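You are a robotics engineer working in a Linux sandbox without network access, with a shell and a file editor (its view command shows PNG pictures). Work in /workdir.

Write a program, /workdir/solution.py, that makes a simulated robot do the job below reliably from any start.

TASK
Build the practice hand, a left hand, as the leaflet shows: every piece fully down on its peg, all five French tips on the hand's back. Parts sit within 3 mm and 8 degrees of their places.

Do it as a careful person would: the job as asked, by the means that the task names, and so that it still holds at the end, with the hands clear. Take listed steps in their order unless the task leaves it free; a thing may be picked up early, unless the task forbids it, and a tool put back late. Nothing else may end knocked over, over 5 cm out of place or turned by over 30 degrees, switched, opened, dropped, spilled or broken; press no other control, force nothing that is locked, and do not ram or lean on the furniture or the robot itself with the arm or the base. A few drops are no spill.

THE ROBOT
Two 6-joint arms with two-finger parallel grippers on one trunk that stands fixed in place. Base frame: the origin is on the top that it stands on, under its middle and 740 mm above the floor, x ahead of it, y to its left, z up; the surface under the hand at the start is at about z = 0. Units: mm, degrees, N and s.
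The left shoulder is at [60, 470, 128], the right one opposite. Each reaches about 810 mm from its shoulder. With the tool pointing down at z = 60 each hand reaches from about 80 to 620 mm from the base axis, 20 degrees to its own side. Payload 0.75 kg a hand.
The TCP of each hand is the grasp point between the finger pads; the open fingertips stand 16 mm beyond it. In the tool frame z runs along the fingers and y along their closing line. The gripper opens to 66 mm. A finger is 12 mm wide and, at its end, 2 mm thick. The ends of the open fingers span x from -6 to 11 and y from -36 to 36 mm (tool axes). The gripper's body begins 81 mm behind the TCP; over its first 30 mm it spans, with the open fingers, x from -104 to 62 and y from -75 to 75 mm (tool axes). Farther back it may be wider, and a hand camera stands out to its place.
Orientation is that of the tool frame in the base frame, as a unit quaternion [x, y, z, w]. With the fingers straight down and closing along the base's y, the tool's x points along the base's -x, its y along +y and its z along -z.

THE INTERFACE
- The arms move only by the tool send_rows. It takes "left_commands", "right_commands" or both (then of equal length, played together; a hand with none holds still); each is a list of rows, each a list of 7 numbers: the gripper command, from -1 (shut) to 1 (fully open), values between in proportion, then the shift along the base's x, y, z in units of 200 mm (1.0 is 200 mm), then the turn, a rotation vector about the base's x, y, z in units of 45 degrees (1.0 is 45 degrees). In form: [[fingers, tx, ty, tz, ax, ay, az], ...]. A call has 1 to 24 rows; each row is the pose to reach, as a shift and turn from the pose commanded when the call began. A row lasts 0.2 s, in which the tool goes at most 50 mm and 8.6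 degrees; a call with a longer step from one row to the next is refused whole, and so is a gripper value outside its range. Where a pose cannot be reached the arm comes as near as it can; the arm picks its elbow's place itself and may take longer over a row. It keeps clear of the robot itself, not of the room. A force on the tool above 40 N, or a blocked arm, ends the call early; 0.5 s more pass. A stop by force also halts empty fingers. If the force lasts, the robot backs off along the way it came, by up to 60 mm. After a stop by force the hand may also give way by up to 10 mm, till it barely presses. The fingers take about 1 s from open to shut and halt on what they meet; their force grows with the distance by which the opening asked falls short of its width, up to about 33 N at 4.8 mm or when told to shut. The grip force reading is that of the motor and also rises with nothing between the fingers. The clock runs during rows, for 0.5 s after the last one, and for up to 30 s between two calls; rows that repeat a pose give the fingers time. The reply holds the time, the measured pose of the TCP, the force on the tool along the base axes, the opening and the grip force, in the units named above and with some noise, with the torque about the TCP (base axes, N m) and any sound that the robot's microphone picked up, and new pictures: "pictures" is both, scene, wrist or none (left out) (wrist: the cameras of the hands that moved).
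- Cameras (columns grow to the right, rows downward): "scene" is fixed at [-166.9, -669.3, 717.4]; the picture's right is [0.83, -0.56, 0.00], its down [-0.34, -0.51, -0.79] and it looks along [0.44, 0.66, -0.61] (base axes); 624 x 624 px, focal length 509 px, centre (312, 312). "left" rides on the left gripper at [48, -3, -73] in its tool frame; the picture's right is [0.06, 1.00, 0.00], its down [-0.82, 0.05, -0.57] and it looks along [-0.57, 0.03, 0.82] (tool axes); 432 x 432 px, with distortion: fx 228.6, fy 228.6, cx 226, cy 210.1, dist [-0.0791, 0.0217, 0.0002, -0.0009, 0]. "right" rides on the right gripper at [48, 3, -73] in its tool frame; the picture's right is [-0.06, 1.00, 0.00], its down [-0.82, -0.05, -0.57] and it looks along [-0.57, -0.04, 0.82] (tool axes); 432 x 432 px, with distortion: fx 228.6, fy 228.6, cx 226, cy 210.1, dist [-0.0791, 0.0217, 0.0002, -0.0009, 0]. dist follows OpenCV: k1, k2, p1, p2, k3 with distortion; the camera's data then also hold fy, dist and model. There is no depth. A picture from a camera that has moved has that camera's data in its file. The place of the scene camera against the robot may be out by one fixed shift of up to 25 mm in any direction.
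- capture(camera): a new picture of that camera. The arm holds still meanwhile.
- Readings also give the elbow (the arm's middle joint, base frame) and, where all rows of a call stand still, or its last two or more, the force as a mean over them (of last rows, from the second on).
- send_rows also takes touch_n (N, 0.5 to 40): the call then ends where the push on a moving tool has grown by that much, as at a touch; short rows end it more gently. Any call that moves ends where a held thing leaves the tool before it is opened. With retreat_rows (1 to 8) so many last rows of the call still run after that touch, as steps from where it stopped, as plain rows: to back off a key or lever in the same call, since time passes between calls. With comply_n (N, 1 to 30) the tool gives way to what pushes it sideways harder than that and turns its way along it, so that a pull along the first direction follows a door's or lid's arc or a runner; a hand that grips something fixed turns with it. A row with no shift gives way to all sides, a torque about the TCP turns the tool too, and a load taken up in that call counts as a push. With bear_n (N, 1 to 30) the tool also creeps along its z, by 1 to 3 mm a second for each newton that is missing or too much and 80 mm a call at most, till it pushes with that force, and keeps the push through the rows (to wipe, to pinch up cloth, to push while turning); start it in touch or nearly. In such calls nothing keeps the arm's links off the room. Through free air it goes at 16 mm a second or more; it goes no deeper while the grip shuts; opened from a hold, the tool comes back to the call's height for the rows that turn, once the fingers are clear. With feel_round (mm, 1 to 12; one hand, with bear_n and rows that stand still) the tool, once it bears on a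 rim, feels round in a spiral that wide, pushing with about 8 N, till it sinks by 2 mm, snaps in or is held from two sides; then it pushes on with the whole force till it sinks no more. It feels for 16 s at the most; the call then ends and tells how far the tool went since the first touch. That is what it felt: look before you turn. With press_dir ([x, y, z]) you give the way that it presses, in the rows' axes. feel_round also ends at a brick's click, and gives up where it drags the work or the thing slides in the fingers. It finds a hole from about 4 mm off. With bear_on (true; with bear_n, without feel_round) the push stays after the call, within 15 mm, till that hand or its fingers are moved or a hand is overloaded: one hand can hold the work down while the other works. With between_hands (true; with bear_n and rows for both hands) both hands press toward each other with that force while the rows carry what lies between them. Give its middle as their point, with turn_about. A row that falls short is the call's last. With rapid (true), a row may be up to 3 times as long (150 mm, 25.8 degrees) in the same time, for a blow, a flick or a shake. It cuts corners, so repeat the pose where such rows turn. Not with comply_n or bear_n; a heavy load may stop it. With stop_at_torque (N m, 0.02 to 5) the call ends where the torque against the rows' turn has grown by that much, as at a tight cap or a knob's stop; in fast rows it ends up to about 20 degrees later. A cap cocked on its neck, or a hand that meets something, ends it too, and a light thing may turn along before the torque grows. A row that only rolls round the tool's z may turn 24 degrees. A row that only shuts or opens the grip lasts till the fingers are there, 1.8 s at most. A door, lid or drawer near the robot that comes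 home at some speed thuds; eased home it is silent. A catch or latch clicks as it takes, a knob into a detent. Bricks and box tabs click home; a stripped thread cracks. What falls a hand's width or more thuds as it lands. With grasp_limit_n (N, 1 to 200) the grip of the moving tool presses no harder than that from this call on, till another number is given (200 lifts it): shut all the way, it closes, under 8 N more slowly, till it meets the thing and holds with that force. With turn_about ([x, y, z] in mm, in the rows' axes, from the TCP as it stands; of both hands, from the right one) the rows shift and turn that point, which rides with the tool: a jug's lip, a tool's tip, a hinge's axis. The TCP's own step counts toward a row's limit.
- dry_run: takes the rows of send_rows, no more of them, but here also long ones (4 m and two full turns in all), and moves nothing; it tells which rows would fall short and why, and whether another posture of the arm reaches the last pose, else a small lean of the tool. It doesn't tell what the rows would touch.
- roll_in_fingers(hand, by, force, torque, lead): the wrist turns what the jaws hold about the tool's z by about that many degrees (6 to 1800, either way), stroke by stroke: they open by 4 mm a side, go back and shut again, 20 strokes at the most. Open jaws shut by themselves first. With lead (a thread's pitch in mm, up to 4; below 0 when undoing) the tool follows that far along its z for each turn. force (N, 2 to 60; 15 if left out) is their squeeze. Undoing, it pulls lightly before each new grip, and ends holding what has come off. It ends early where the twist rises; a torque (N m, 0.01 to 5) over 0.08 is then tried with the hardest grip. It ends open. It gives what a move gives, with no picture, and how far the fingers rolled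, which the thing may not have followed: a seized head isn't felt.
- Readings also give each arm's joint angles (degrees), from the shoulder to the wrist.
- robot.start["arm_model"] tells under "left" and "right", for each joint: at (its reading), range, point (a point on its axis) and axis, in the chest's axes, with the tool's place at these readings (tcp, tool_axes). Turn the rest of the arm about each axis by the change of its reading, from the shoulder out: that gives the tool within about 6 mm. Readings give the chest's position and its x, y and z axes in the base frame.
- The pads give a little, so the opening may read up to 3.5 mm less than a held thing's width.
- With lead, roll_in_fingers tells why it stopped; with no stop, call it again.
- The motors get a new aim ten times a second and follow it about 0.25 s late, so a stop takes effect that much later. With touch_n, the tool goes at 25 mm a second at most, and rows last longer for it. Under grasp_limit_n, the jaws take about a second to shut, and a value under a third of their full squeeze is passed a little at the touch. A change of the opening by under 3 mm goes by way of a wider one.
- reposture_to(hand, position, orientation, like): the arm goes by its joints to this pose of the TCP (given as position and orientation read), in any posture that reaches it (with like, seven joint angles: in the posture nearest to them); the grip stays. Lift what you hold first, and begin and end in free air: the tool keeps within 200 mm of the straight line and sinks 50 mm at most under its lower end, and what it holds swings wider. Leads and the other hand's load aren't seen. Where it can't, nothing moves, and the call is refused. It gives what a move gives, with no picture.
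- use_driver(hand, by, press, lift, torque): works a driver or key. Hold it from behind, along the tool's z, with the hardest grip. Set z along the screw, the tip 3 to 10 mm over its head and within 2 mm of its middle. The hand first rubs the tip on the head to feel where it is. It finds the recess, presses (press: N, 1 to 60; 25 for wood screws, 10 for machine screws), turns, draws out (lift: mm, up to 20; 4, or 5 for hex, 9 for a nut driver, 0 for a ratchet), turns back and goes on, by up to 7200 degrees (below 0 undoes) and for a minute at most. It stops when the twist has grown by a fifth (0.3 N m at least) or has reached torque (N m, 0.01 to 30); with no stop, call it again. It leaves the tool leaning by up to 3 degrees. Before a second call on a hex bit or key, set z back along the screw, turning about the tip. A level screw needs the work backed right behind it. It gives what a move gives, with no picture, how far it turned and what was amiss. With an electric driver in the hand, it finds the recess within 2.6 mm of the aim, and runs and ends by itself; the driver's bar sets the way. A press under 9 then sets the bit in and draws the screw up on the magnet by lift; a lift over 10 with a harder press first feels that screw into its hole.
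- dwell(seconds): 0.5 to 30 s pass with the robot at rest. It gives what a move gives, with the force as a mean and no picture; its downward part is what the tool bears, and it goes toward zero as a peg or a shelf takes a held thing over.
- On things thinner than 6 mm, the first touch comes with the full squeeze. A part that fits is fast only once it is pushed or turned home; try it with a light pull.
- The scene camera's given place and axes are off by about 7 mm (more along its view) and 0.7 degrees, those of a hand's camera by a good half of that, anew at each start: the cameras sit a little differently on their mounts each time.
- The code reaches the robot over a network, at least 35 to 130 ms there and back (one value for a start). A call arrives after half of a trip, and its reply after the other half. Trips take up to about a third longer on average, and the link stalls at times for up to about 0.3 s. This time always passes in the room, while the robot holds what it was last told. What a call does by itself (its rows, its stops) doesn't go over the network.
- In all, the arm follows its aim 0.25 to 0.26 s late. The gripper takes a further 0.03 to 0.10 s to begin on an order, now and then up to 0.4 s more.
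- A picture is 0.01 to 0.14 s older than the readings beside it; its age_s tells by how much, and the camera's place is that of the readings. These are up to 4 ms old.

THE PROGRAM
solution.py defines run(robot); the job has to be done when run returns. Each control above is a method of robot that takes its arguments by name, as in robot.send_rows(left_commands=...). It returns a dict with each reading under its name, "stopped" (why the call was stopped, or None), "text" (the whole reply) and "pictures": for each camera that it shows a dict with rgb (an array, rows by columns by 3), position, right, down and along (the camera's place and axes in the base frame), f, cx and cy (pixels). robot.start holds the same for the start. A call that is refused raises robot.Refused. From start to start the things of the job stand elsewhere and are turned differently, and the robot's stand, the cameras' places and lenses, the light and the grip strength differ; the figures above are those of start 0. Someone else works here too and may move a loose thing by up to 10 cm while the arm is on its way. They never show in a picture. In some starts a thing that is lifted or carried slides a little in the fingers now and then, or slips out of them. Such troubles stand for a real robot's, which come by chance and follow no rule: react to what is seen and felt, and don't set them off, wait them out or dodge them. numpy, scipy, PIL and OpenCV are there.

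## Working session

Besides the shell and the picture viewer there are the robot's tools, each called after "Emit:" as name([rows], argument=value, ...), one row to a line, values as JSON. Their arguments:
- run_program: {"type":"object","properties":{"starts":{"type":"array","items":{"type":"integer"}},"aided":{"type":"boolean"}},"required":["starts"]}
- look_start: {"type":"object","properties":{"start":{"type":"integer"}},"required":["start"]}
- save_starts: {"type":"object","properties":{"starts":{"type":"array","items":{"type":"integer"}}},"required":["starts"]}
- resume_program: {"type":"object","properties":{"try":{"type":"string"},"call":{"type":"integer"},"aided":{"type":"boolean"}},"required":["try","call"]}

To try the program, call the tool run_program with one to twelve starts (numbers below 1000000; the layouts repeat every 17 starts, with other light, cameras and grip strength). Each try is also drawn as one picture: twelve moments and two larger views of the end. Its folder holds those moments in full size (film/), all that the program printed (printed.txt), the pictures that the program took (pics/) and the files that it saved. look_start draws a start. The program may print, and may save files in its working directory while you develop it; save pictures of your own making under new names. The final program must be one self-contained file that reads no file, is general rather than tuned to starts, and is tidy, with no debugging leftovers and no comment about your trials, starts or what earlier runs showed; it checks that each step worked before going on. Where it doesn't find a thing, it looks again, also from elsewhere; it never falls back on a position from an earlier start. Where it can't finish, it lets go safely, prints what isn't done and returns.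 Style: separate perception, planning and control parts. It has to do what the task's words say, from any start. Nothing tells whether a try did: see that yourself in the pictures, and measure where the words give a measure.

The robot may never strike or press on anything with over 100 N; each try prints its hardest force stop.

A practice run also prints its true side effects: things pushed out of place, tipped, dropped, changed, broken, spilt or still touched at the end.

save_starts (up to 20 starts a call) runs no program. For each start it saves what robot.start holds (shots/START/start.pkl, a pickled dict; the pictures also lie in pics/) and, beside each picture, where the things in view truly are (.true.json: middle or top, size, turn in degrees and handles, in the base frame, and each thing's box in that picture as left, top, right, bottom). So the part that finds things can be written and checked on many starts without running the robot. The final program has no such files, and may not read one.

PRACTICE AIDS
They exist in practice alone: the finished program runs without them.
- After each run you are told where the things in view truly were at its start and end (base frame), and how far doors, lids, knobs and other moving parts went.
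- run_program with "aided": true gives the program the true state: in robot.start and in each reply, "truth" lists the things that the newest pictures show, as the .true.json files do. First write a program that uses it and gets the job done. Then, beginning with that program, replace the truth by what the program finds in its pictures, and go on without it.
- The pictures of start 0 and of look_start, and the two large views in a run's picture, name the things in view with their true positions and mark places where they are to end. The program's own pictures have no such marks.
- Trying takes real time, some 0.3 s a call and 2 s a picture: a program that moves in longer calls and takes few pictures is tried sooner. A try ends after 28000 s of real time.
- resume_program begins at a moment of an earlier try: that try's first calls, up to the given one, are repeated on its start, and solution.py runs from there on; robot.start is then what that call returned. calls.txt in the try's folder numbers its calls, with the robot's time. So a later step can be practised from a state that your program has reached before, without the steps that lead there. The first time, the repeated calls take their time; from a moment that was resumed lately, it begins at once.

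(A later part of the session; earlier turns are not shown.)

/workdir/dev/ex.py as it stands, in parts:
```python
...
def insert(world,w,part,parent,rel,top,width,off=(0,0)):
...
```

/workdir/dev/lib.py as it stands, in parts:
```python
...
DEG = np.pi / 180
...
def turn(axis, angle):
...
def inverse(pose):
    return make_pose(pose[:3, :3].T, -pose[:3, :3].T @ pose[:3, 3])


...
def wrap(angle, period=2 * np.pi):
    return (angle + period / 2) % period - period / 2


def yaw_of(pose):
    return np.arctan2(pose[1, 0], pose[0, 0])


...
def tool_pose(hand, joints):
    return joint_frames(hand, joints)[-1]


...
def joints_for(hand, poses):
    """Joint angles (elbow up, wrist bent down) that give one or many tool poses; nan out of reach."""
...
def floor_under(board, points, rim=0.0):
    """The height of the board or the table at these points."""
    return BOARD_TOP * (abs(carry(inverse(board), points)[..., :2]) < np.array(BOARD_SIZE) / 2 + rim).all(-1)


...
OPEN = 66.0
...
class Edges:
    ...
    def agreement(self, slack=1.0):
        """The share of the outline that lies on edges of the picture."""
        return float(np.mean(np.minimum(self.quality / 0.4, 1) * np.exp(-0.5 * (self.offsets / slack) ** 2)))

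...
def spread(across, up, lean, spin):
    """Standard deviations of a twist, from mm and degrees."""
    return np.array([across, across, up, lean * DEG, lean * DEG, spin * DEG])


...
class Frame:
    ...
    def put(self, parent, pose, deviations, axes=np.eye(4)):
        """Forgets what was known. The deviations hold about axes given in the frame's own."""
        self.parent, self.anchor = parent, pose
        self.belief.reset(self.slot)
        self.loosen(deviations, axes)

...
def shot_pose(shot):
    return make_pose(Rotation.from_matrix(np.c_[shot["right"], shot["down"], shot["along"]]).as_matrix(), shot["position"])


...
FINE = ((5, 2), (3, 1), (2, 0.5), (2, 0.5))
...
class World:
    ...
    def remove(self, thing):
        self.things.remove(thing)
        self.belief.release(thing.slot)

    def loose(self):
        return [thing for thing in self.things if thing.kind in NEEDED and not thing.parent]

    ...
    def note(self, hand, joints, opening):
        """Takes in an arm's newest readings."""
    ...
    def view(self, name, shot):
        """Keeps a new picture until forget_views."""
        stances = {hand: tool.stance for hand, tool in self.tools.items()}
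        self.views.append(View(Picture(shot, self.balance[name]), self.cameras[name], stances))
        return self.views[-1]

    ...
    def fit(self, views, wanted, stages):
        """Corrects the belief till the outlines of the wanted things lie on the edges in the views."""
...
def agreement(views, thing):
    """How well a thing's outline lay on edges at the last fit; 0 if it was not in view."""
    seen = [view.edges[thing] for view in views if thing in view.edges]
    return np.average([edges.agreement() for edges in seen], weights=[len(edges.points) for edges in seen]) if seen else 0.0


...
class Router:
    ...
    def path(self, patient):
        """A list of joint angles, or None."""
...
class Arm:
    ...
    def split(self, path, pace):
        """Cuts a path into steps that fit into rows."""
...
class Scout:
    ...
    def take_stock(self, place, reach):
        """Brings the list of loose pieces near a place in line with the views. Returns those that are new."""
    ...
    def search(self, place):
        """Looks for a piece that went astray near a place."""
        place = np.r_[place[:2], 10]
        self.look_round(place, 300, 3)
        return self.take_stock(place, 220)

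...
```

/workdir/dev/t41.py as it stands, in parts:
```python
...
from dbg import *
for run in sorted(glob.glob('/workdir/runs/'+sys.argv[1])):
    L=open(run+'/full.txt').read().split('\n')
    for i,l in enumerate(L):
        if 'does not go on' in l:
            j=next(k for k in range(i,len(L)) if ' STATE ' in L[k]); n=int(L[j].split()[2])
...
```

View /tmp/p.jpg

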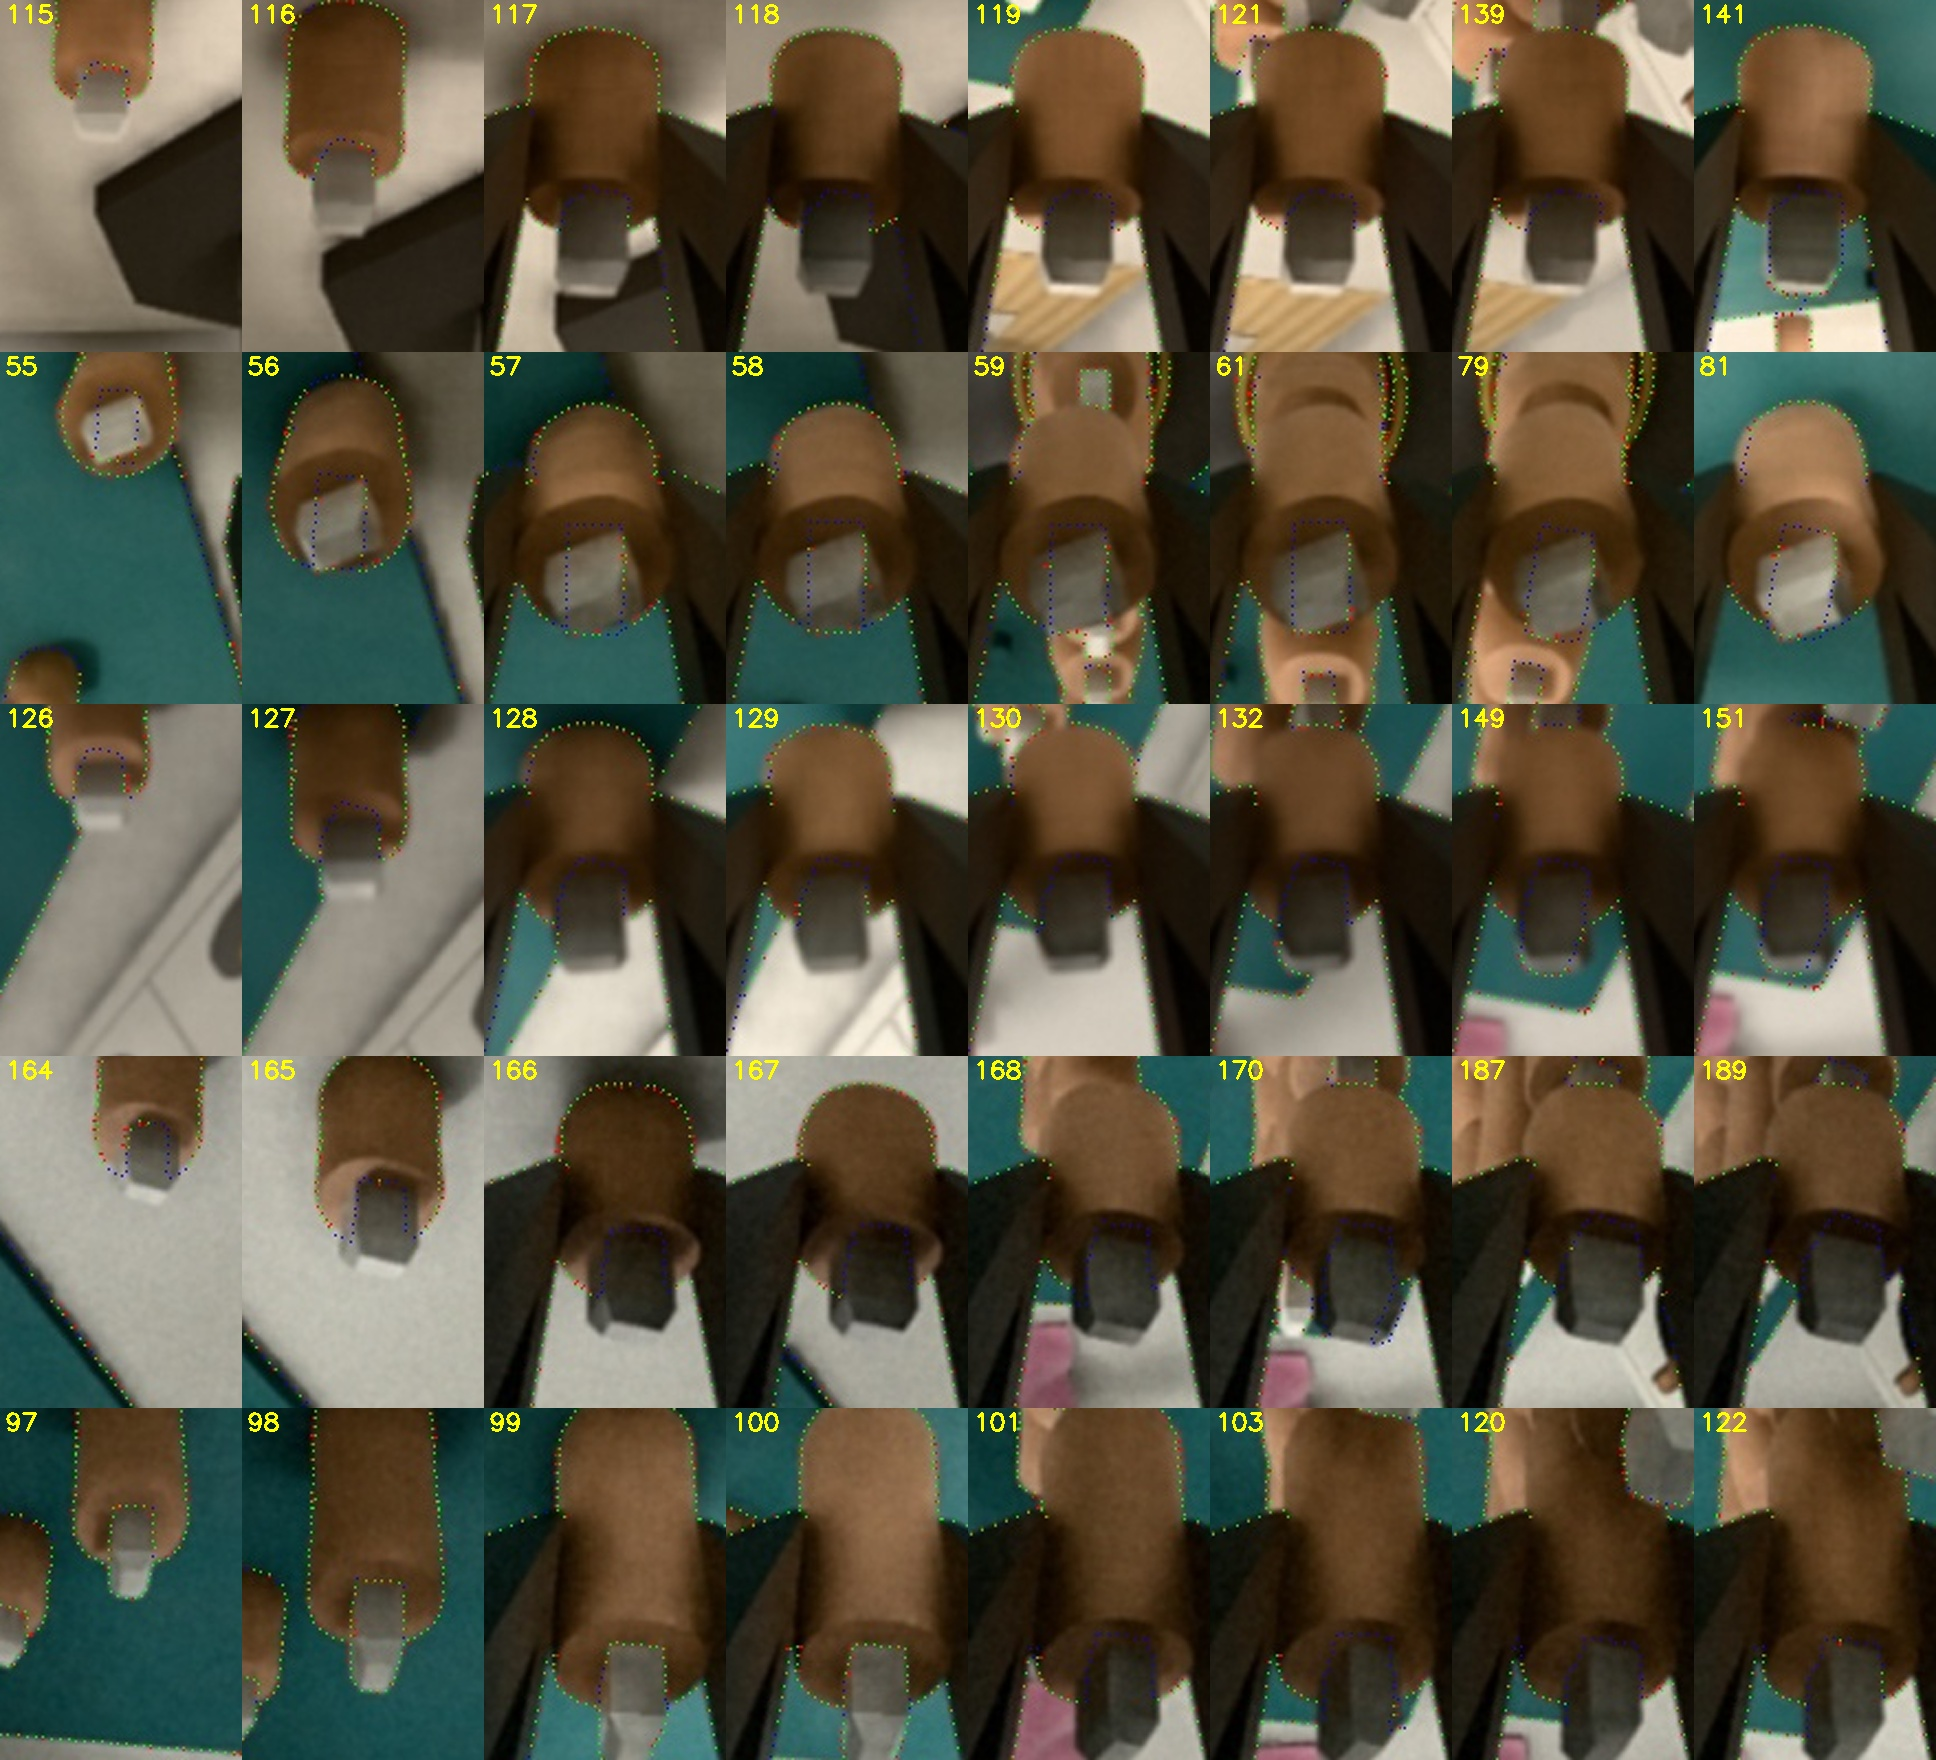

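```bash
cd /workdir && cat src/c_tracing.py; sed -n 1,16p src/b_models.py; sed -n 52,58p src/b_models.py; ls dev | tr '\n' ' '; cat runs/027_start29/pics/$(ls runs/027_start29/pics | grep json | sed -n 60p) | head -c 600; sed -n 200,203p runs/027_start29/calls.txt | cut -c1-300
```

```text
# ============================================================================ perception: pictures


def soft(value, level, width):
    return 1 / (1 + np.exp(np.clip((level - value) / width, -30, 30)))


def likeness(rgb):
    """For each colour, how much it looks like each stuff (last axis)."""
    r, g, b = rgb[..., 0], rgb[..., 1], rgb[..., 2]
    red, yellow, light = (r - g) / (r + g + 20), (g - b) / (g + b + 20), (r + g + b) / 3
    warm, teal = soft(red + yellow, 0.15, 0.02), soft(-red, 0.09, 0.02)
    gold = soft(yellow - 1.6 * red, 0.08, 0.025) * warm
    pink = soft(0.35 * red - yellow, 0.0, 0.012) * soft(red, 0.09, 0.015)
    plain, bright = (1 - warm) * (1 - teal) * (1 - pink), soft(light, 55, 6)
    return np.stack([warm * (1 - gold) * (1 - pink) * soft(r, 38, 4), plain * bright, pink, gold * soft(r, 38, 4),
                     plain * soft(-light, -105, 10), teal, plain * bright, soft(-np.maximum(r, g), -48, 5)], -1)


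def white_balance(images):
    """The gains that make the table and the walls grey."""
    colours = np.vstack([image[::3, ::3].reshape(-1, 3) for image in images]).astype(float)
    colours = colours[(colours.min(1) > 95) & (colours.max(1) < 245)]
    casts, cast = np.log(colours[:, [0, 2]] / colours[:, 1:2]), np.array([0.02, -0.05])
    for radius in (0.3, 0.15, 0.06, 0.04):
        near = casts[np.linalg.norm(casts - cast, axis=1) < radius]
        cast = np.median(near, 0) if len(near) else cast
    return np.exp(-np.float32([cast[0], 0, cast[1]]))


def edge_channels():
    """For an edge from one stuff to another: the mix of red, green and blue that falls there, and by how much."""
    table = np.zeros((8, 8, 4), np.float32)
    for stuffs, others, mix, step in (
            ((SKIN,), (WHITE, TEAL, GREY, DARK), (1, 0, -1), 45),
            ((GOLD,), (WHITE, TEAL, GREY, DARK), (0.5, 0.5, -1), 45),
            ((GOLD,), (SKIN,), (-0.5, 1.5, -1), 40),
            ((SKIN,), (PINK,), (-0.3, 1.3, -1), 18),
            ((PINK,), (WHITE, TEAL, GREY), (1, -1, 0), 30),
            ((WHITE,), (TEAL, DARK), (1, 0, 0), 60),
            ((TEAL,), (DARK,), (-1, 0.5, 0.5), 22),
            ((GREY,), (TEAL, DARK), (1, 0, 0), 70)):
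        for a, b in itertools.product(stuffs, others):
            table[a, b], table[b, a] = (*mix, step), (*np.negative(mix), step)
    table[JAW, [SKIN, WHITE, TEAL, GREY]] = (0, -0.5, -0.5, 40)
    return table


CHANNELS = edge_channels()


class Picture:
    """An image with its lens. Places in it are given as xy: x / z and y / z in the camera's axes."""

    def __init__(self, shot, balance):
        self.image, self.balance = cv2.GaussianBlur(np.ascontiguousarray(shot["rgb"]), (0, 0), 0.5), balance
        self.focal = np.array([shot["f"], shot.get("fy", shot["f"])])
        self.centre = np.array([shot["cx"], shot["cy"]])
        self.dist = np.array(shot.get("dist", np.zeros(5)), float)
        self.size, self.pixel = len(self.image), 1 / shot["f"]

    def pixels(self, xy):
        k1, k2, p1, p2, k3 = self.dist
        x, y = xy[..., 0], xy[..., 1]
        r2 = x * x + y * y
        gain = 1 + r2 * (k1 + r2 * (k2 + r2 * k3))
        bent = np.stack([x * gain + 2 * p1 * x * y + p2 * (r2 + 2 * x * x),
                         y * gain + p1 * (r2 + 2 * y * y) + 2 * p2 * x * y], -1)
        return bent * self.focal + self.centre

    def shows(self, xy, margin=4):
        uv = self.pixels(xy)
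        return (abs(xy).max(-1) < 1.2) & (uv.min(-1) > margin) & (uv.max(-1) < self.size - 1 - margin)

    def colours(self, xy):
        """The colours at a two-dimensional array of places."""
        uv = self.pixels(xy).astype(np.float32)
        return cv2.remap(self.image, uv[..., 0], uv[..., 1], cv2.INTER_LINEAR, borderMode=cv2.BORDER_REPLICATE) * self.balance


def first_hits(placed, rays):
    """Depth and stuff of what each ray meets first, of solids with their poses in the camera's axes."""
    depth, stuff = np.full(len(rays), np.inf), np.full(len(rays), GREY)
    ways = rays / np.linalg.norm(rays, axis=1, keepdims=True)
    for solid, pose in placed:
        middle = pose[:3, :3] @ solid.middle + pose[:3, 3]
        room = middle @ middle - solid.radius ** 2
        near = np.flatnonzero(ways @ middle > np.sqrt(room)) if room > 0 else np.arange(len(rays))
        if len(near):
            entry = solid.entry(-pose[:3, :3].T @ pose[:3, 3], rays[near] @ pose[:3, :3])
            first = entry < depth[near]
            depth[near[first]], stuff[near[first]] = entry[first], solid.stuff
    return depth, stuff


def outline(solid, pose, step):
    """Points along a solid's outline (camera's axes) with the outward normal in the picture."""
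    seen = carry(pose, solid.points)
    if seen[:, 2].min() < 12:
        return np.zeros((0, 5))
    xy = seen[:, :2] / seen[:, 2:]
    if (xy.min(0) > 1.1).any() or (xy.max(0) < -1.1).any():
        return np.zeros((0, 5))
    ring = cv2.convexHull(np.float32(xy * 100), returnPoints=False)[:, 0]
    after = np.r_[ring[1:], ring[0]]
    sides = xy[after] - xy[ring]
    lengths = np.hypot(sides[:, 0], sides[:, 1]) + 1e-12
    ends = np.cumsum(lengths)
    count = int(min(max(ends[-1] / step, 10), 140))
    along = (np.arange(count) + 0.5) * ends[-1] / count
    k = np.searchsorted(ends, along)
    a, b, share = seen[ring[k]], seen[after[k]], 1 - (ends[k] - along) / lengths[k]
    share = share * a[:, 2] / (share * a[:, 2] + (1 - share) * b[:, 2])
    return np.column_stack([a + share[:, None] * (b - a), sides[k, 1] / lengths[k], -sides[k, 0] / lengths[k]])


def find_edges(picture, xy, normals, inner, outer, reach):
    """How many pixels along each normal the picture shows an edge between these stuffs, and how clearly."""
    steps = np.arange(-int(2 * reach) - 6, int(2 * reach) + 7) * 0.5
    strips = picture.colours(xy[:, None] + normals[:, None] * (steps * picture.pixel)[:, None])
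    channel = CHANNELS[inner, outer]
    level = np.einsum("nkc,nc->nk", strips, channel[:, :3]) / channel[:, 3:]
    fall = level[:, 4:-8] - level[:, 8:-4]
    shade = np.clip(np.maximum(strips[:, 2:-10], strips[:, 10:-2]).max(2) / 130, 0.35, 1)
    like = likeness(strips)
    own = np.take_along_axis(like, inner[:, None, None], 2)[..., 0]
    other = np.take_along_axis(like, outer[:, None, None], 2)[..., 0]
    against_anything = (np.isin(inner, (SKIN, GOLD, JAW)) & (outer != PINK))[:, None]
    other = np.where(against_anything, 1 - own, other + 0.5 * (1 - own) * (inner == WHITE)[:, None] * like[..., TEAL])
    fits = np.maximum(own[:, 1:-11], own[:, 3:-9]) * np.maximum(other[:, 9:-3], other[:, 11:-1])
    peak = np.zeros(fall.shape, bool)
    peak[:, 1:-1] = (fall[:, 1:-1] >= fall[:, :-2]) & (fall[:, 1:-1] > fall[:, 2:])
    quality, at = np.clip(fall / shade / 0.45, 0, 1) * fits * peak, steps[6:-6]
    best = np.clip(np.argmax(quality * np.exp(-0.7 * (at / reach) ** 2), 1), 1, len(at) - 2)
    rows = np.arange(len(xy))
    a, b, c = fall[rows, best - 1], fall[rows, best], fall[rows, best + 1]
    return at[best] + 0.5 * np.clip(0.5 * (a - c) / np.minimum(a - 2 * b + c, -1e-6), -1, 1), quality[rows, best]


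class Edges:
    """The visible outline of one thing in one picture, and where the picture has it."""

    def __init__(self, points, normals, offsets, quality, pixel):
        self.points, self.normals, self.offsets, self.quality, self.pixel = points, normals, offsets, quality, pixel

    def agreement(self, slack=1.0):
        """The share of the outline that lies on edges of the picture."""
        return float(np.mean(np.minimum(self.quality / 0.4, 1) * np.exp(-0.5 * (self.offsets / slack) ** 2)))

    def equations(self, slack):
        """Normal equations for the thing's twist in the camera's axes."""
        depth = self.points[:, 2:]
        across = np.c_[self.normals, -(self.normals * self.points[:, :2] / depth).sum(1)] / depth / self.pixel
        slopes = np.c_[across, np.cross(self.points, across)]
        weights = (self.quality > 0.2) * self.quality / (1 + (self.offsets / slack) ** 2) / (0.3 + slack) ** 2
        return slopes.T @ (slopes * weights[:, None]), slopes.T @ (self.offsets * weights)


def trace(picture, things, wanted, reach):
    """Edges for the wanted keys of things, a dict of (solids, pose in the camera's axes)."""
    step = max(2.5, reach / 4) * picture.pixel
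    rows = [np.c_[ring, np.tile((n, solid.stuff), (len(ring), 1))]
            for n, key in enumerate(wanted) for solid in things[key][0] if solid.traced
            for ring in [outline(solid, things[key][1], step)] if len(ring)]
    rows = np.vstack(rows + [np.zeros((0, 7))])
    rows = rows[picture.shows(rows[:, :2] / rows[:, 2:3])]
    xy, normals, count = rows[:, :2] / rows[:, 2:3], rows[:, 3:5], len(rows)
    aside = 1.5 * picture.pixel * normals
    depth, stuff = first_hits([(solid, pose) for solids, pose in things.values() for solid in solids],
                              np.c_[np.vstack([xy, xy - aside, xy + aside]), np.ones(3 * count)])
    inner, outer = rows[:, 6].astype(int), stuff[2 * count:]
    keep = (depth[:count] > rows[:, 2] - 1) & (depth[2 * count:] > rows[:, 2] - 6)
    keep &= (stuff[count:2 * count] == inner) & (CHANNELS[inner, outer, 3] > 0)
    if not keep.any():
        return {}
    rows = rows[keep]
    offsets, quality = find_edges(picture, xy[keep], normals[keep], inner[keep], outer[keep], reach)
    return {key: Edges(rows[own, :3], rows[own, 3:5], offsets[own], quality[own], picture.pixel)
            for n, key in enumerate(wanted) for own in [rows[:, 5] == n] if own.sum() >= 6}


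# ========================================================================================== models
# Every thing is a list of convex solids. A piece's origin is the middle of its socket's mouth,
# z runs up the hand, x toward the thumb, and the back of the hand faces -y.

SKIN, WHITE, PINK, GOLD, DARK, TEAL, GREY, JAW = range(8)
BOARD_SIZE, BOARD_TOP = (309.0, 659.5), 6.0
STUDS = [(x, y, 8, 3) for x in (100, 15.5, -69) for y in (118, 174, 230, 286)]
STUDS += [(-80, -141, 9, 4), (-80, -221, 9, 4), (106, -196, 12, 7), (28, -150, 12, 7)]
FINGER_PEG, THUMB_PEG, WRIST_PEG = (8.35, 5.65, 11.0), (11.2, 7.25, 12.0), (22.1, 12.05, 18.0)
KNUCKLES = [shift(x, 0, z) @ turn(1, splay * DEG)
            for x, z, splay in ((-34.5, 74, -9.3), (-12, 84, -2.7), (10.5, 88, 1.8), (33, 83, 7.7))]
THUMB_ROOT = shift(54, 0, 44) @ turn(1, 26.7 * DEG)


class Solid:
    """A convex solid of one stuff."""

def peg(size, seat):
    width, depth, height = size
    rings = [box((inset - width / 2, width / 2 - inset), (inset - depth / 2, depth / 2 - inset), (z,))
             for inset, z in ((0, -0.5), (0, height - 2.5), (1.25, height))]
    return Solid(carry(seat, np.vstack(rings)), WHITE)

P.pkl __pycache__ ba.py bot.py cache clear.py coarse.pkl coarse.py crop.py dbg.py driver_old.py ed.py edges.py endcmp.py ex.py kerr.py kerr2.py kerr3.py kin.py lib.py mk.sh pick.py seg.sh shapes.py states.py summ.py t1.py t10.py t11.py t12.py t13.py t14.py t15.py t16.py t17.py t18.py t19.py t2.py t20.py t21.py t22.py t23.py t24.py t25.py t26.py t27.py t28.py t29.py t3.py t30.py t31.py t32.py t33.py t34.py t35.py t36.py t37.py t4.py t40.py t41.py t5.py t6.py t7.py t8.py t9.py vis.py {"position": [399.2, 182.5, 303.3], "right": [0.8796, -0.4735, -0.0461], "down": [0.1801, 0.2417, 0.9536], "along": [-0.4403, -0.847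, 0.2977], "f": 228.6, "cx": 226.0, "cy": 210.1, "fy": 228.6, "dist": [-0.0791, 0.0217, 0.0002, -0.0009, 0], "model": "radial", "age_s": 0.102}200 342.4 s send_rows
201 345.2 s send_rows
202 346.0 s send_rows
203 351.3 s send_rows
```

```bash
cd /workdir && cat src/d_belief.py
```

```text
# ============================================================================== perception: belief
# One Gaussian covers the errors of the arms' readings, the cameras' mounts and the poses of all things.


def spread(across, up, lean, spin):
    """Standard deviations of a twist, from mm and degrees."""
    return np.array([across, across, up, lean * DEG, lean * DEG, spin * DEG])


class Belief:
    SLOTS = 96

    def __init__(self):
        self.mean, self.cov = np.zeros(6 * self.SLOTS), np.zeros((6 * self.SLOTS, 6 * self.SLOTS))
        self.free = [slice(6 * n, 6 * n + 6) for n in reversed(range(self.SLOTS))]

    def claim(self, deviations):
        slot = self.free.pop()
        self.reset(slot, np.diag(np.square(deviations)))
        return slot

    def reset(self, slot, cov=0.0):
        self.mean[slot] = self.cov[slot] = self.cov[:, slot] = 0
        self.cov[slot, slot] = cov

    def release(self, slot):
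        self.reset(slot)
        self.free.append(slot)

    def follow(self, slot, share, deviations):
        """A new slot that keeps a share of what is known of another."""
        new = self.free.pop()
        self.mean[new] = share * self.mean[slot]
        self.cov[new] = share * self.cov[slot]
        self.cov[:, new] = share * self.cov[:, slot]
        self.cov[new, new] += (1 - share ** 2) * np.diag(np.square(deviations))
        return new

    def settle(self, measure, stages):
        """Takes in a measurement, which gives normal equations at the present mean for each stage."""
        live = np.flatnonzero(np.diag(self.cov))
        pairs = np.ix_(live, live)
        start, prior = self.mean[live], self.cov[pairs]
        for stage in stages:
            weight, pull = measure(stage)
            system = np.eye(len(live)) + prior @ weight[pairs]
            self.mean[live] = start + np.linalg.solve(system, prior @ (pull[live] + weight[pairs] @ (self.mean[live] - start)))
        after = np.linalg.solve(system, prior)
        self.cov[pairs] = (after + after.T) / 2


class Frame:
    """An uncertain pose, fixed to the room, to another frame or to an arm's tool."""

    def __init__(self, belief, parent, pose, deviations):
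        self.belief, self.parent, self.anchor, self.slot = belief, parent, pose, belief.claim(deviations)

    def locate(self, stances=None):
        """The pose in the room, and its twist for each unknown."""
        outer, slopes = self.parent.locate(stances) if self.parent else (np.eye(4), np.zeros((6, len(self.belief.mean))))
        anchor = outer @ self.anchor
        pose = anchor @ nudge(self.belief.mean[self.slot])
        slopes[:, self.slot] += adjoint(make_pose(anchor[:3, :3], pose[:3, 3]))
        return pose, slopes

    @property
    def pose(self):
        return self.locate()[0]

    @property
    def local(self):
        return self.anchor @ nudge(self.belief.mean[self.slot])

    def put(self, parent, pose, deviations, axes=np.eye(4)):
        """Forgets what was known. The deviations hold about axes given in the frame's own."""
        self.parent, self.anchor = parent, pose
        self.belief.reset(self.slot)
        self.loosen(deviations, axes)

    def loosen(self, deviations, axes=np.eye(4)):
        root = adjoint(axes) * deviations
        self.belief.cov[self.slot, self.slot] += root @ root.T

    def scale(self, factors):
        belief, factors = self.belief, np.broadcast_to(factors, 6)
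        belief.mean[self.slot] *= factors
        belief.cov[self.slot] *= factors[:, None]
        belief.cov[:, self.slot] *= factors

    def rattle(self, play, share):
        """Lets the pose change by a share of its play about the anchor."""
        self.scale(np.sqrt(1 - share ** 2))
        self.loosen(share * play)

    def turn_round(self):
        """Gives the same pose axes that are turned by half a turn about z."""
        self.anchor = self.anchor @ turn(2, np.pi)
        self.scale((-1, -1, 1, -1, -1, 1))


class Stance:
    """An arm's readings at one moment, with the part of their error that changes from place to place."""

    def __init__(self, joints, opening, slot):
        self.joints, self.opening, self.slot = joints, opening, slot


class Tool:
    """Where an arm's tool truly is, given the readings of its motors."""
    MASSES = ((1, (30, 0, 170), 1.0), (2, (0, 0, 130), 0.7), (5, (0, 0, 90), 0.9))
    GIVE = np.array([0, 0, 0.07, 0.2, 0.03, 0]) * DEG
    USUAL_TORQUE = np.array([0, 6.0, 3.4, 0, 0, 0])
    WOBBLE = spread(0.5, 0.5, 0.15, 0.2)

    def __init__(self, belief, hand, joints, opening):
        self.belief, self.hand = belief, hand
        self.offsets = belief.claim(np.array([2, 2, 2, 2.5, 2.5, 2.5]) * DEG)
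        self.give = belief.claim(np.array([0, 0.02, 0.05, 0.12, 0.1, 0]) * DEG)
        self.foot = Frame(belief, None, shift(*SHOULDER[hand]), spread(5, 3, 0.4, 0))
        self.stance = Stance(joints, opening, belief.claim(self.WOBBLE))

    def moved(self, joints, opening):
        """Starts a new stance and returns the old one."""
        old = self.stance
        share = 0.995 * np.exp(-(np.linalg.norm(joints - old.joints) / (22 * DEG)) ** 1.5)
        self.stance = Stance(joints, opening, self.belief.follow(old.slot, share, self.WOBBLE))
        return old

    def torques(self, joints):
        frames = joint_frames(self.hand, joints)
        twists, torques = joint_twists(self.hand, frames), -self.USUAL_TORQUE
        for link, middle, mass in self.MASSES:
            x, y, _ = carry(frames[link], middle)
            torques[:link + 1] -= (twists[2] + twists[3] * y - twists[4] * x)[:link + 1] * mass * 9.81e-3
        return torques

    def bent(self, joints):
        mean = self.belief.mean
        return joints + mean[self.offsets] + (self.GIVE + mean[self.give]) * self.torques(joints)

    def root(self):
        return self.foot.local @ shift(*-SHOULDER[self.hand])

    def locate(self, stances=None):
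        stance = stances[self.hand] if stances else self.stance
        frames, root, slopes = joint_frames(self.hand, self.bent(stance.joints)), self.root(), self.foot.locate()[1]
        slopes[:, self.offsets] = adjoint(root) @ joint_twists(self.hand, frames)
        slopes[:, self.give] = slopes[:, self.offsets] * self.torques(stance.joints)
        slopes[:, stance.slot] = adjoint(root @ frames[-1])
        return root @ frames[-1] @ nudge(self.belief.mean[stance.slot]), slopes

    @property
    def pose(self):
        return self.locate()[0]

    def pose_at(self, joints):
        return self.root() @ tool_pose(self.hand, self.bent(joints))

    def rough_readings(self, poses):
        """The readings for many poses at once, leaving out how the links give."""
        return joints_for(self.hand, inverse(self.root()) @ poses) - self.belief.mean[self.offsets]

    def readings_for(self, pose, nearby=False):
        """The readings at which the tool has this pose. Nearby, the present local error holds too."""
        rough = self.rough_readings(pose @ inverse(nudge(self.belief.mean[self.stance.slot])) if nearby else pose)
        return 2 * rough + self.belief.mean[self.offsets] - self.bent(rough)


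class Thing(Frame):
    inspected, under_way, failures = False, False, 0

    def __init__(self, belief, kind, parent, pose, deviations):
        super().__init__(belief, parent, pose, deviations)
        self.kind, self.solids = kind, SHAPES[kind]

    @property
    def middle(self):
        return carry(self.pose, MIDDLES[self.kind])


class View:
    """A picture, the camera that took it and the stances of both arms at that time."""

    def __init__(self, picture, camera, stances):
        self.picture, self.camera, self.stances, self.edges = picture, camera, stances, {}

    @property
    def pose(self):
        return self.camera.locate(self.stances)[0]


def blurred(weight, pull, pose, size, slack):
    """Weakens normal equations by what a model and a picture cannot tell about a thing at this pose."""
    middle = pose[:3, 3]
    far = np.linalg.norm(middle)
    floor = np.diag(spread(0.0006 * far, 0.0006 * far, 8 / size, 8 / size) ** 2)
    floor[:3, :3] += np.outer(middle, middle) * (0.0006 * far / size) ** 2
    lever = adjoint(shift(*middle))
    system = np.eye(6) + weight @ lever @ floor @ lever.T * (slack / 0.5) ** 2
    return np.linalg.solve(system, weight), np.linalg.solve(system, pull)
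```

```bash
cd /workdir && ls runs/027_start29/pics | grep json | sed -n 20,34p | tr '\n' ' '; grep STATE runs/027_start29/full.txt | head -5; ls runs | tail -42 | tr '\n' ' '; du -sh runs; df -h /workdir | tail -1; cat src/h_looks.py
```

```text
048_right.json 051_right.json 053_right.json 056_right.json 058_right.json 061_right.json 063_right.json 067_right.json 071_right.json 075_right.json 078_right.json 086_right.json 088_right.json 094_right.json 095_left.json [0] STATE 1 99 49
[13] STATE 2 202 115
[25] STATE 3 270 157
[36] STATE 4 334 198
[47] STATE 5 425 249
020_start4 021_start15 021_start4 021_start6 022_start4 022_start6 023_start0 023_start1 023_start13 023_start14 023_start15 023_start4 023_start5 023_start8 024_start10 024_start11 024_start12 024_start13 024_start16 024_start17 024_start2 024_start3 024_start34 024_start7 024_start8 024_start9 025_start12 025_start34 026_start12 026_start34 027_start18 027_start19 027_start22 027_start24 027_start29 027_start3 027_start31 027_start32 027_start34 027_start51 027_start6 027_start9 7.8G	runs
/dev/vda        252G  9.3G   72G  12% /
def strain(joints):
    """A cost that prefers easy postures."""
    _, _, elbow, roll, wrist, spin = np.moveaxis(joints, -1, 0)
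    near_limits = np.maximum(0, [35 * DEG - wrist, wrist - 112 * DEG, 45 * DEG - elbow, elbow - 162 * DEG, abs(spin) - 155 * DEG])
    return abs(roll) + 0.2 * abs(spin) + 3 * near_limits.sum(0)


def viewpoints(world, space, target, distance, wish, lowest=0.0, room=15.0):
    """Postures in which the hand's camera sees a point clear of the jaws, the best first.

    wish gives a cost for the direction of view.
    """
    camera, sight, found = world.cameras[space.hand].local[:3, 3], unit((-0.14, 0, 1)), []
    for yaw, tilt in itertools.product(np.arange(0, 360, 20) * DEG, np.array([-20, -8, 5, 18, 30, 42, 54, 66]) * DEG):
        pose = facing(yaw, tilt)
        way = pose[:3, :3] @ sight
        pose[:3, 3] = target - distance * way - pose[:3, :3] @ camera
        joints = space.tool.readings_for(pose)
        if in_range(joints) and abs(joints[3]) < 100 * DEG and pose[2, 3] > lowest:
            effort = 0.25 * np.linalg.norm(joints - space.tool.stance.joints)
            found.append((wish(way) + 0.4 * strain(joints) + effort, joints))
    return (joints for _, joints in sorted(found, key=lambda entry: entry[0]) if space.room(joints, OPEN) > room)


def toward(azimuth, lean):
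    """A wish for a direction of view."""
    best = np.array([np.cos(azimuth) * np.sin(lean), np.sin(azimuth) * np.sin(lean), -np.cos(lean)])
    return lambda way: 4 * np.linalg.norm(way - best)


def sameness(way, known):
    """1 for a direction of view that is among the known ones, 0 for one that is square to them all."""
    return 1 - min([1.0] + [np.linalg.norm(np.cross(way, other)) for other in known])


def unhidden(world, target, without, lean, hand=None, step=(0, 0, 0)):
    """A wish for a free view of a point at about this lean, past a hand's gripper once that has made a step."""
    placed = [(HULLS[thing.kind], thing.pose) for thing in world.things if thing.kind != "board" and thing not in without]
    placed += [(solid, np.eye(4)) for solid in MAST] + [(LEAFLET, world.leaflet)]
    if hand:
        pose, opening = shift(*step) @ world.tools[hand].pose, world.tools[hand].stance.opening
        placed += [(solid, pose) for solid in GRIPPER_BODY]
        placed += [(solid, pose @ shift(y=side * opening / 2)) for side in JAWS for solid in JAWS[side]]
    shell, depths = Shell(placed), np.arange(12, 160, 6.0)[:, None]

    def wish(way):
        gap = shell.distance(np.eye(4), np.c_[target - depths * way, 0 * depths], 12)
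        return 2.5 * abs(np.arccos(-way[2]) - lean) + 0.25 * (12 - gap)
    return wish
```

```bash
cd /workdir && cat > dev/replay.py <<'E'
import sys,glob,json,os,re; sys.path.insert(0,'/workdir/dev')
from dbg import *
lib.log=lambda *a,**k: None
lib.keep=lambda v: None
def shots_after(run,n,count):
    fs=sorted((int(os.path.basename(f).split('_')[0]),f) for f in glob.glob(run+'/pics/*.json'))
    out=[]
    for k,f in [e for e in fs if e[0]>n][:count]:
        s=json.load(open(f)); s['rgb']=cv2.imread(f[:-4]+'png')[...,::-1].copy(); out.append((f[:-5].split('_')[-1],s))
    return out
def mount(run,hand):
    j=json.load(open(f'{run}/pics/000_{hand}.json')); return j
def show_world(world,hand,shot,opening=OPEN):
    tool=shot_pose(shot)@inverse(world.cameras[hand].anchor)
    world.note(hand,joints_for(hand,tool),opening); return world.view(hand,shot)
def advances(run):
    L=open(run+'/full.txt').read().split('\n'); idx=[i for i,l in enumerate(L) if ' STATE ' in l]+[len(L)]
    for a,b in zip(idx,idx[1:]): yield int(L[a].split()[2]),[l for l in L[a+1:b] if ' INCH ' not in l]
def load(run,n):
    spy,job=pickle.load(open(f'{run}/adv{n}.pkl','rb')); return spy.n,job
E
cat > dev/t42.py <<'E'
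from replay import *
out=[]
for run in sorted(glob.glob('/workdir/runs/'+sys.argv[1])):
  for n,L in advances(run):
    mv=[i for i,l in enumerate(L) if ' MOVE ' in l]
    if not mv or not re.search(r'joint \[.*True \w+ [\d.]+ seat',L[mv[0]]): continue
    if int(L[mv[0]].split(']')[0][1:])!=int(L[0].split(']')[0][1:])+1: continue
    place=np.array(re.search(r'joint \[(.*?)\]',L[mv[0]]).group(1).split(),float)
    res='BAD' if any('does not go on' in l for l in L) else 'ok' if any(' left ' in l and 'MOVE' not in l and 'INCH' not in l for l in L) else '?'
    c,job=load(run,n); w=job.world
    piece=min(w.loose(),key=lambda p:np.linalg.norm(p.middle-place))
    if np.linalg.norm(piece.middle-place)>25: continue
    for h,s in shots_after(run,c,2): show_world(w,h,s)
    views=list(w.views); w.remove(piece)
    got=[f for f in job.scout.take_stock(piece.middle,125) if np.linalg.norm(f.middle-place)<25]
    if not got: print('none',run,n); continue
    p=got[0]; b=w.belief; base=p.local; curve=[]; ends=[]
    p.put(None,base,spread(1,.4,.5,8)); before=b.mean.copy(),b.cov.copy()
    for spin in range(0,180,20):
        b.mean[:],b.cov[:]=before; p.anchor=base@turn(2,spin*DEG); w.fit(views,[p],FINE); curve.append(agreement(views,p)); ends.append(wrap(yaw_of(inverse(base)@p.pose),np.pi)/DEG)
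    k=int(np.argmax(curve)); far=[c for c,e in zip(curve,ends) if abs(wrap((e-ends[k])*DEG,np.pi))>25*DEG]
    print(run[-11:],n,res,p.kind[:5],'board' if floor_under(w.board.pose,p.middle)>0 else 'table',f'best {ends[k]:4.0f} margin {curve[k]-max(far):.2f}',' '.join(f'{c*100:.0f}' for c in curve),flush=True)
E
cd dev; export OMP_NUM_THREADS=1; (timeout 560 python t42.py '027_start[12]*' > /tmp/a1.txt 2>&1 &) ; timeout 560 python t42.py '027_start[3-9]*' > /tmp/a2.txt 2>&1; sleep 5; cat /tmp/a1.txt /tmp/a2.txt | wc -l; cat /tmp/a1.txt /tmp/a2.txt | awk '$3=="BAD" || $5=="table" || $7>12 || $7<-12 || $9<0.03' | head -70
```

```text
116
none /workdir/runs/027_start18 4
none /workdir/runs/027_start18 5
none /workdir/runs/027_start18 6
none /workdir/runs/027_start18 7
027_start18 8 ok long  board best  -22 margin 0.04 74 73 68 65 70 73 73 74 77
none /workdir/runs/027_start18 9
none /workdir/runs/027_start18 10
none /workdir/runs/027_start18 11
none /workdir/runs/027_start18 12
none /workdir/runs/027_start18 15
none /workdir/runs/027_start19 6
none /workdir/runs/027_start19 7
none /workdir/runs/027_start19 8
027_start19 9 ok long  board best   80 margin 0.00 70 62 74 74 74 71 72 72 74
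027_start19 10 ? long  table best  -38 margin 0.00 85 86 88 88 85 86 88 88 85
none /workdir/runs/027_start19 11
027_start19 12 ok short board best   -1 margin 0.02 79 78 65 65 67 69 74 77 77
none /workdir/runs/027_start19 13
none /workdir/runs/027_start19 15
027_start19 16 ok short table best   59 margin 0.01 76 73 73 77 74 70 67 67 70
none /workdir/runs/027_start19 17
027_start22 20 ok long  board best    1 margin 0.01 93 92 86 75 87 91 90 87 92
none /workdir/runs/027_start22 21
027_start22 22 ok long  board best   19 margin 0.02 52 54 50 49 46 49 50 52 52
none /workdir/runs/027_start22 25
none /workdir/runs/027_start22 26
none /workdir/runs/027_start22 27
none /workdir/runs/027_start22 28
none /workdir/runs/027_start22 29
none /workdir/runs/027_start24 4
none /workdir/runs/027_start24 5
027_start24 6 ok long  board best   -1 margin 0.00 82 82 76 71 77 78 82 80 80
027_start24 7 ok long  board best  -17 margin 0.00 70 70 65 58 56 66 64 66 70
027_start24 8 ok long  board best  -59 margin 0.00 93 96 96 93 95 96 96 94 83
none /workdir/runs/027_start24 10
none /workdir/runs/027_start24 11
none /workdir/runs/027_start24 12
none /workdir/runs/027_start24 15
none /workdir/runs/027_start29 4
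none /workdir/runs/027_start29 5
none /workdir/runs/027_start29 6
none /workdir/runs/027_start29 7
none /workdir/runs/027_start29 8
none /workdir/runs/027_start29 9
027_start29 10 ok short board best   -0 margin 0.00 86 85 82 83 81 83 81 86 84
none /workdir/runs/027_start29 11
none /workdir/runs/027_start29 12
027_start29 13 ok finge table best    1 margin 0.01 73 72 73 69 72 67 57 52 57
none /workdir/runs/027_start3 4
none /workdir/runs/027_start3 5
none /workdir/runs/027_start3 6
/027_start3 7 ok long  board best  -77 margin 0.01 94 89 80 83 91 94 93 91 92
none /workdir/runs/027_start3 8
/027_start3 9 ok short board best   80 margin 0.02 77 76 72 75 79 71 74 69 73
/027_start3 10 ok short board best   -0 margin 0.01 93 88 87 89 89 89 84 92 89
none /workdir/runs/027_start3 11
none /workdir/runs/027_start3 14
none /workdir/runs/027_start31 5
none /workdir/runs/027_start31 6
none /workdir/runs/027_start31 7
none /workdir/runs/027_start31 8
none /workdir/runs/027_start31 9
027_start31 11 ok short board best   19 margin 0.06 84 87 80 79 77 78 78 80 81
none /workdir/runs/027_start31 14
none /workdir/runs/027_start31 17
none /workdir/runs/027_start32 4
none /workdir/runs/027_start32 5
027_start32 6 ok long  board best   17 margin 0.04 90 90 87 86 86 82 85 82 84
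none /workdir/runs/027_start32 7
027_start32 8 ok long  board best  -39 margin 0.00 90 90 84 80 87 89 88 91 90
```

```bash
cd /workdir/dev && cat > /tmp/d.py <<'E'
from replay import *
run='/workdir/runs/027_start29'
for n in (1,2,3,4,5):
    c,job=load(run,n); print(n,c,[os.path.basename(f)[:-5] for f in sorted(glob.glob(run+'/pics/*.json')) if c-4<int(os.path.basename(f).split('_')[0])<c+12])
print(len(open(run+'/calls.txt').readlines()), pickle.load(open(run+'/end.pkl','rb'))[0].n)
E
PYTHONPATH=. python /tmp/d.py; sed -n 45,56p ../runs/027_start29/calls.txt; ls ../runs/027_start29/pics | tail -3
```

```text
45 92.0 s send_rows
46 93.7 s send_rows
47 94.5 s send_rows
48 98.4 s send_rows
49 99.2 s send_rows
50 121.0 s send_rows
51 121.8 s send_rows
52 127.1 s send_rows
53 128.3 s send_rows
54 129.1 s send_rows
55 135.5 s send_rows
56 136.7 s send_rows
995_right.png
996_left.json
996_left.pngTraceback (most recent call last):
  File "/tmp/d.py", line 1, in <module>
    from replay import *
  File "/workdir/dev/replay.py", line 2, in <module>
    from dbg import *
  File "/workdir/dev/dbg.py", line 1, in <module>
    import numpy as np, cv2, pickle, re
ModuleNotFoundError: No module named 'cv2'
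```

```bash
cd /workdir/dev && cp /tmp/d.py d_.py && python d_.py
```

```text
1 49 ['046_right', '048_right', '051_right', '053_right', '056_right', '058_right']
2 115 ['118_right', '119_left', '125_right']
3 157 ['157_right', '163_right', '165_right', '168_right']
4 198 ['196_right', '199_right', '205_right', '207_right']
5 249 ['248_right', '256_right', '258_right']
1424 1424
```

```bash
cd /workdir/dev && cat >> replay.py <<'E'
import functools
@functools.lru_cache(None)
def metas(run): return sorted((int(os.path.basename(f).split('_')[0]),f[:-5].split('_')[-1],json.load(open(f))['position']) for f in glob.glob(run+'/pics/*.json'))
def last_picture(run,job):
    w=job.world; hits=[]
    for h in HANDS:
        p=(tool_pose(h,w.tools[h].stance.joints)@w.cameras[h].anchor)[:3,3]
        hits+=[k for k,hh,q in metas(run) if hh==h and np.linalg.norm(p-q)<0.4]
    return max(hits) if hits else None
E
sed -i 's/    c,job=load(run,n); w=job.world/    c,job=load(run,n); w=job.world; c=last_picture(run,job)\n    if c is None: continue/' t42.py
export OMP_NUM_THREADS=1; (timeout 570 python t42.py '027_start[12]*' > /tmp/a1.txt 2>&1 &) ; timeout 570 python t42.py '027_start[3-9]*' > /tmp/a2.txt 2>&1; sleep 5; cat /tmp/a1.txt /tmp/a2.txt | wc -l; cat /tmp/a1.txt /tmp/a2.txt | awk '$3=="BAD" || $5=="table" || $7>12 || $7<-12 || $9<0.03' | head -70
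```

```text
25
none /workdir/runs/027_start19 9
none /workdir/runs/027_start29 6
027_start29 8 ok long  table best    0 margin 0.14 87 85 72 60 67 68 69 72 84
none /workdir/runs/027_start32 11
none /workdir/runs/027_start34 7
none /workdir/runs/027_start34 9
none /workdir/runs/027_start51 8
none /workdir/runs/027_start51 14
none /workdir/runs/027_start6 14
none /workdir/runs/027_start6 15
```

```bash
cd /workdir/dev && cat > d_.py <<'E'
from replay import *
run='/workdir/runs/027_start29'
M=metas(run); print(len(M),M[-1])
for n in range(1,9):
    c,job=load(run,n); w=job.world
    for h in HANDS:
        p=(tool_pose(h,w.tools[h].stance.joints)@w.cameras[h].anchor)[:3,3]
        print(n,c,h,sorted((round(np.linalg.norm(p-q),1),k) for k,hh,q in M if hh==h)[:2])
E
python d_.py
```

```text
513 (1494, 'right', [174.0, -184.5, 325.9])
1 49 left [(np.float64(62.9), 27), (np.float64(77.4), 1339)]
1 49 right [(np.float64(1.0), 63), (np.float64(64.6), 58)]
2 115 left [(np.float64(1.8), 100), (np.float64(1.9), 105)]
2 115 right [(np.float64(0.9), 139), (np.float64(9.6), 99)]
3 157 left [(np.float64(65.2), 27), (np.float64(80.5), 1339)]
3 157 right [(np.float64(0.8), 187), (np.float64(3.4), 118)]
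4 198 left [(np.float64(1.9), 225), (np.float64(1.9), 229)]
4 198 right [(np.float64(1.2), 231), (np.float64(7.1), 216)]
5 249 left [(np.float64(0.5), 274), (np.float64(0.7), 280)]
5 249 right [(np.float64(0.8), 286), (np.float64(8.5), 268)]
6 295 left [(np.float64(1.5), 335), (np.float64(5.9), 316)]
6 295 right [(np.float64(0.3), 326), (np.float64(0.4), 333)]
7 341 left [(np.float64(1.6), 383), (np.float64(6.4), 363)]
7 341 right [(np.float64(1.0), 384), (np.float64(1.1), 381)]
8 388 left [(np.float64(2.0), 433), (np.float64(6.3), 855)]
8 388 right [(np.float64(0.3), 427), (np.float64(0.3), 434)]
```

```bash
cd /workdir/dev && sed -i 's/def last_picture(run,job):/def last_picture(run,job,c):/; s/np.linalg.norm(p-q)<0.4\]/np.linalg.norm(p-q)<2.6 and c<k<1.15*c+25]/' replay.py && sed -i 's/last_picture(run,job)/last_picture(run,job,c)/' t42.py
export OMP_NUM_THREADS=1; (timeout 570 python t42.py '027_start[12]*' > /tmp/a1.txt 2>&1 &) ; timeout 570 python t42.py '027_start[3-9]*' > /tmp/a2.txt 2>&1; sleep 5; cat /tmp/a1.txt /tmp/a2.txt | wc -l; grep -c none /tmp/a?.txt; cat /tmp/a1.txt /tmp/a2.txt | grep -v none | awk '$3=="BAD" || $5=="table" || $7>12 || $7<-12 || $9<0.03' | head -70
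```

```text
98
/tmp/a1.txt:0
/tmp/a2.txt:0
027_start18 5 BAD long  board best  -49 margin 0.04 75 71 70 71 72 71 79 79 75
027_start18 10 ok short table best   -1 margin 0.07 75 72 64 68 65 64 65 66 73
027_start19 10 ? long  table best  -37 margin 0.04 76 75 68 68 67 75 78 79 78
027_start19 16 ok short table best  -21 margin 0.04 77 74 67 63 71 72 70 72 77
027_start22 29 ok short table best   14 margin 0.06 76 77 72 64 63 68 69 71 72
027_start24 5 ok long  table best   -0 margin 0.10 90 88 78 68 71 73 75 80 85
027_start24 11 ? short table best  -38 margin 0.06 79 74 66 74 76 74 82 85 84
027_start29 5 ok long  table best    0 margin 0.08 88 85 77 76 73 80 80 76 85
027_start29 8 ok long  table best    0 margin 0.14 87 85 72 60 67 68 69 72 84
027_start29 11 BAD short table best  -76 margin 0.05 83 81 73 80 85 88 87 83 79
027_start29 13 ok short table best    0 margin 0.11 85 80 74 69 67 71 73 69 83
027_start31 6 ok long  table best  -20 margin 0.05 76 72 74 73 75 71 72 77 80
027_start31 11 ok short board best  -61 margin 0.07 75 73 66 65 69 83 83 78 74
027_start32 12 ok short table best   -0 margin 0.16 86 86 71 69 70 65 64 71 83
027_start34 9 ok long  table best    0 margin 0.13 81 78 61 61 65 62 64 68 79
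027_start34 13 ok short table best   -2 margin 0.22 77 76 64 45 50 50 47 56 78
027_start51 9 ok long  table best    1 margin 0.11 79 79 66 62 66 65 64 68 78
027_start51 14 ok short table best    1 margin 0.04 75 73 72 67 66 66 63 64 75
/027_start6 8 ok long  board best   17 margin 0.03 82 84 80 77 74 70 69 71 82
/027_start6 13 ok long  table best   -0 margin 0.22 82 80 71 56 60 60 53 69 78
/027_start6 16 BAD short board best  -77 margin 0.03 68 67 55 59 69 76 72 71 73
/027_start9 17 BAD long  board best  -10 margin 0.05 82 80 77 75 71 64 71 76 82
/027_start9 22 BAD short table best    6 margin 0.14 87 87 72 70 71 73 72 72 84
```

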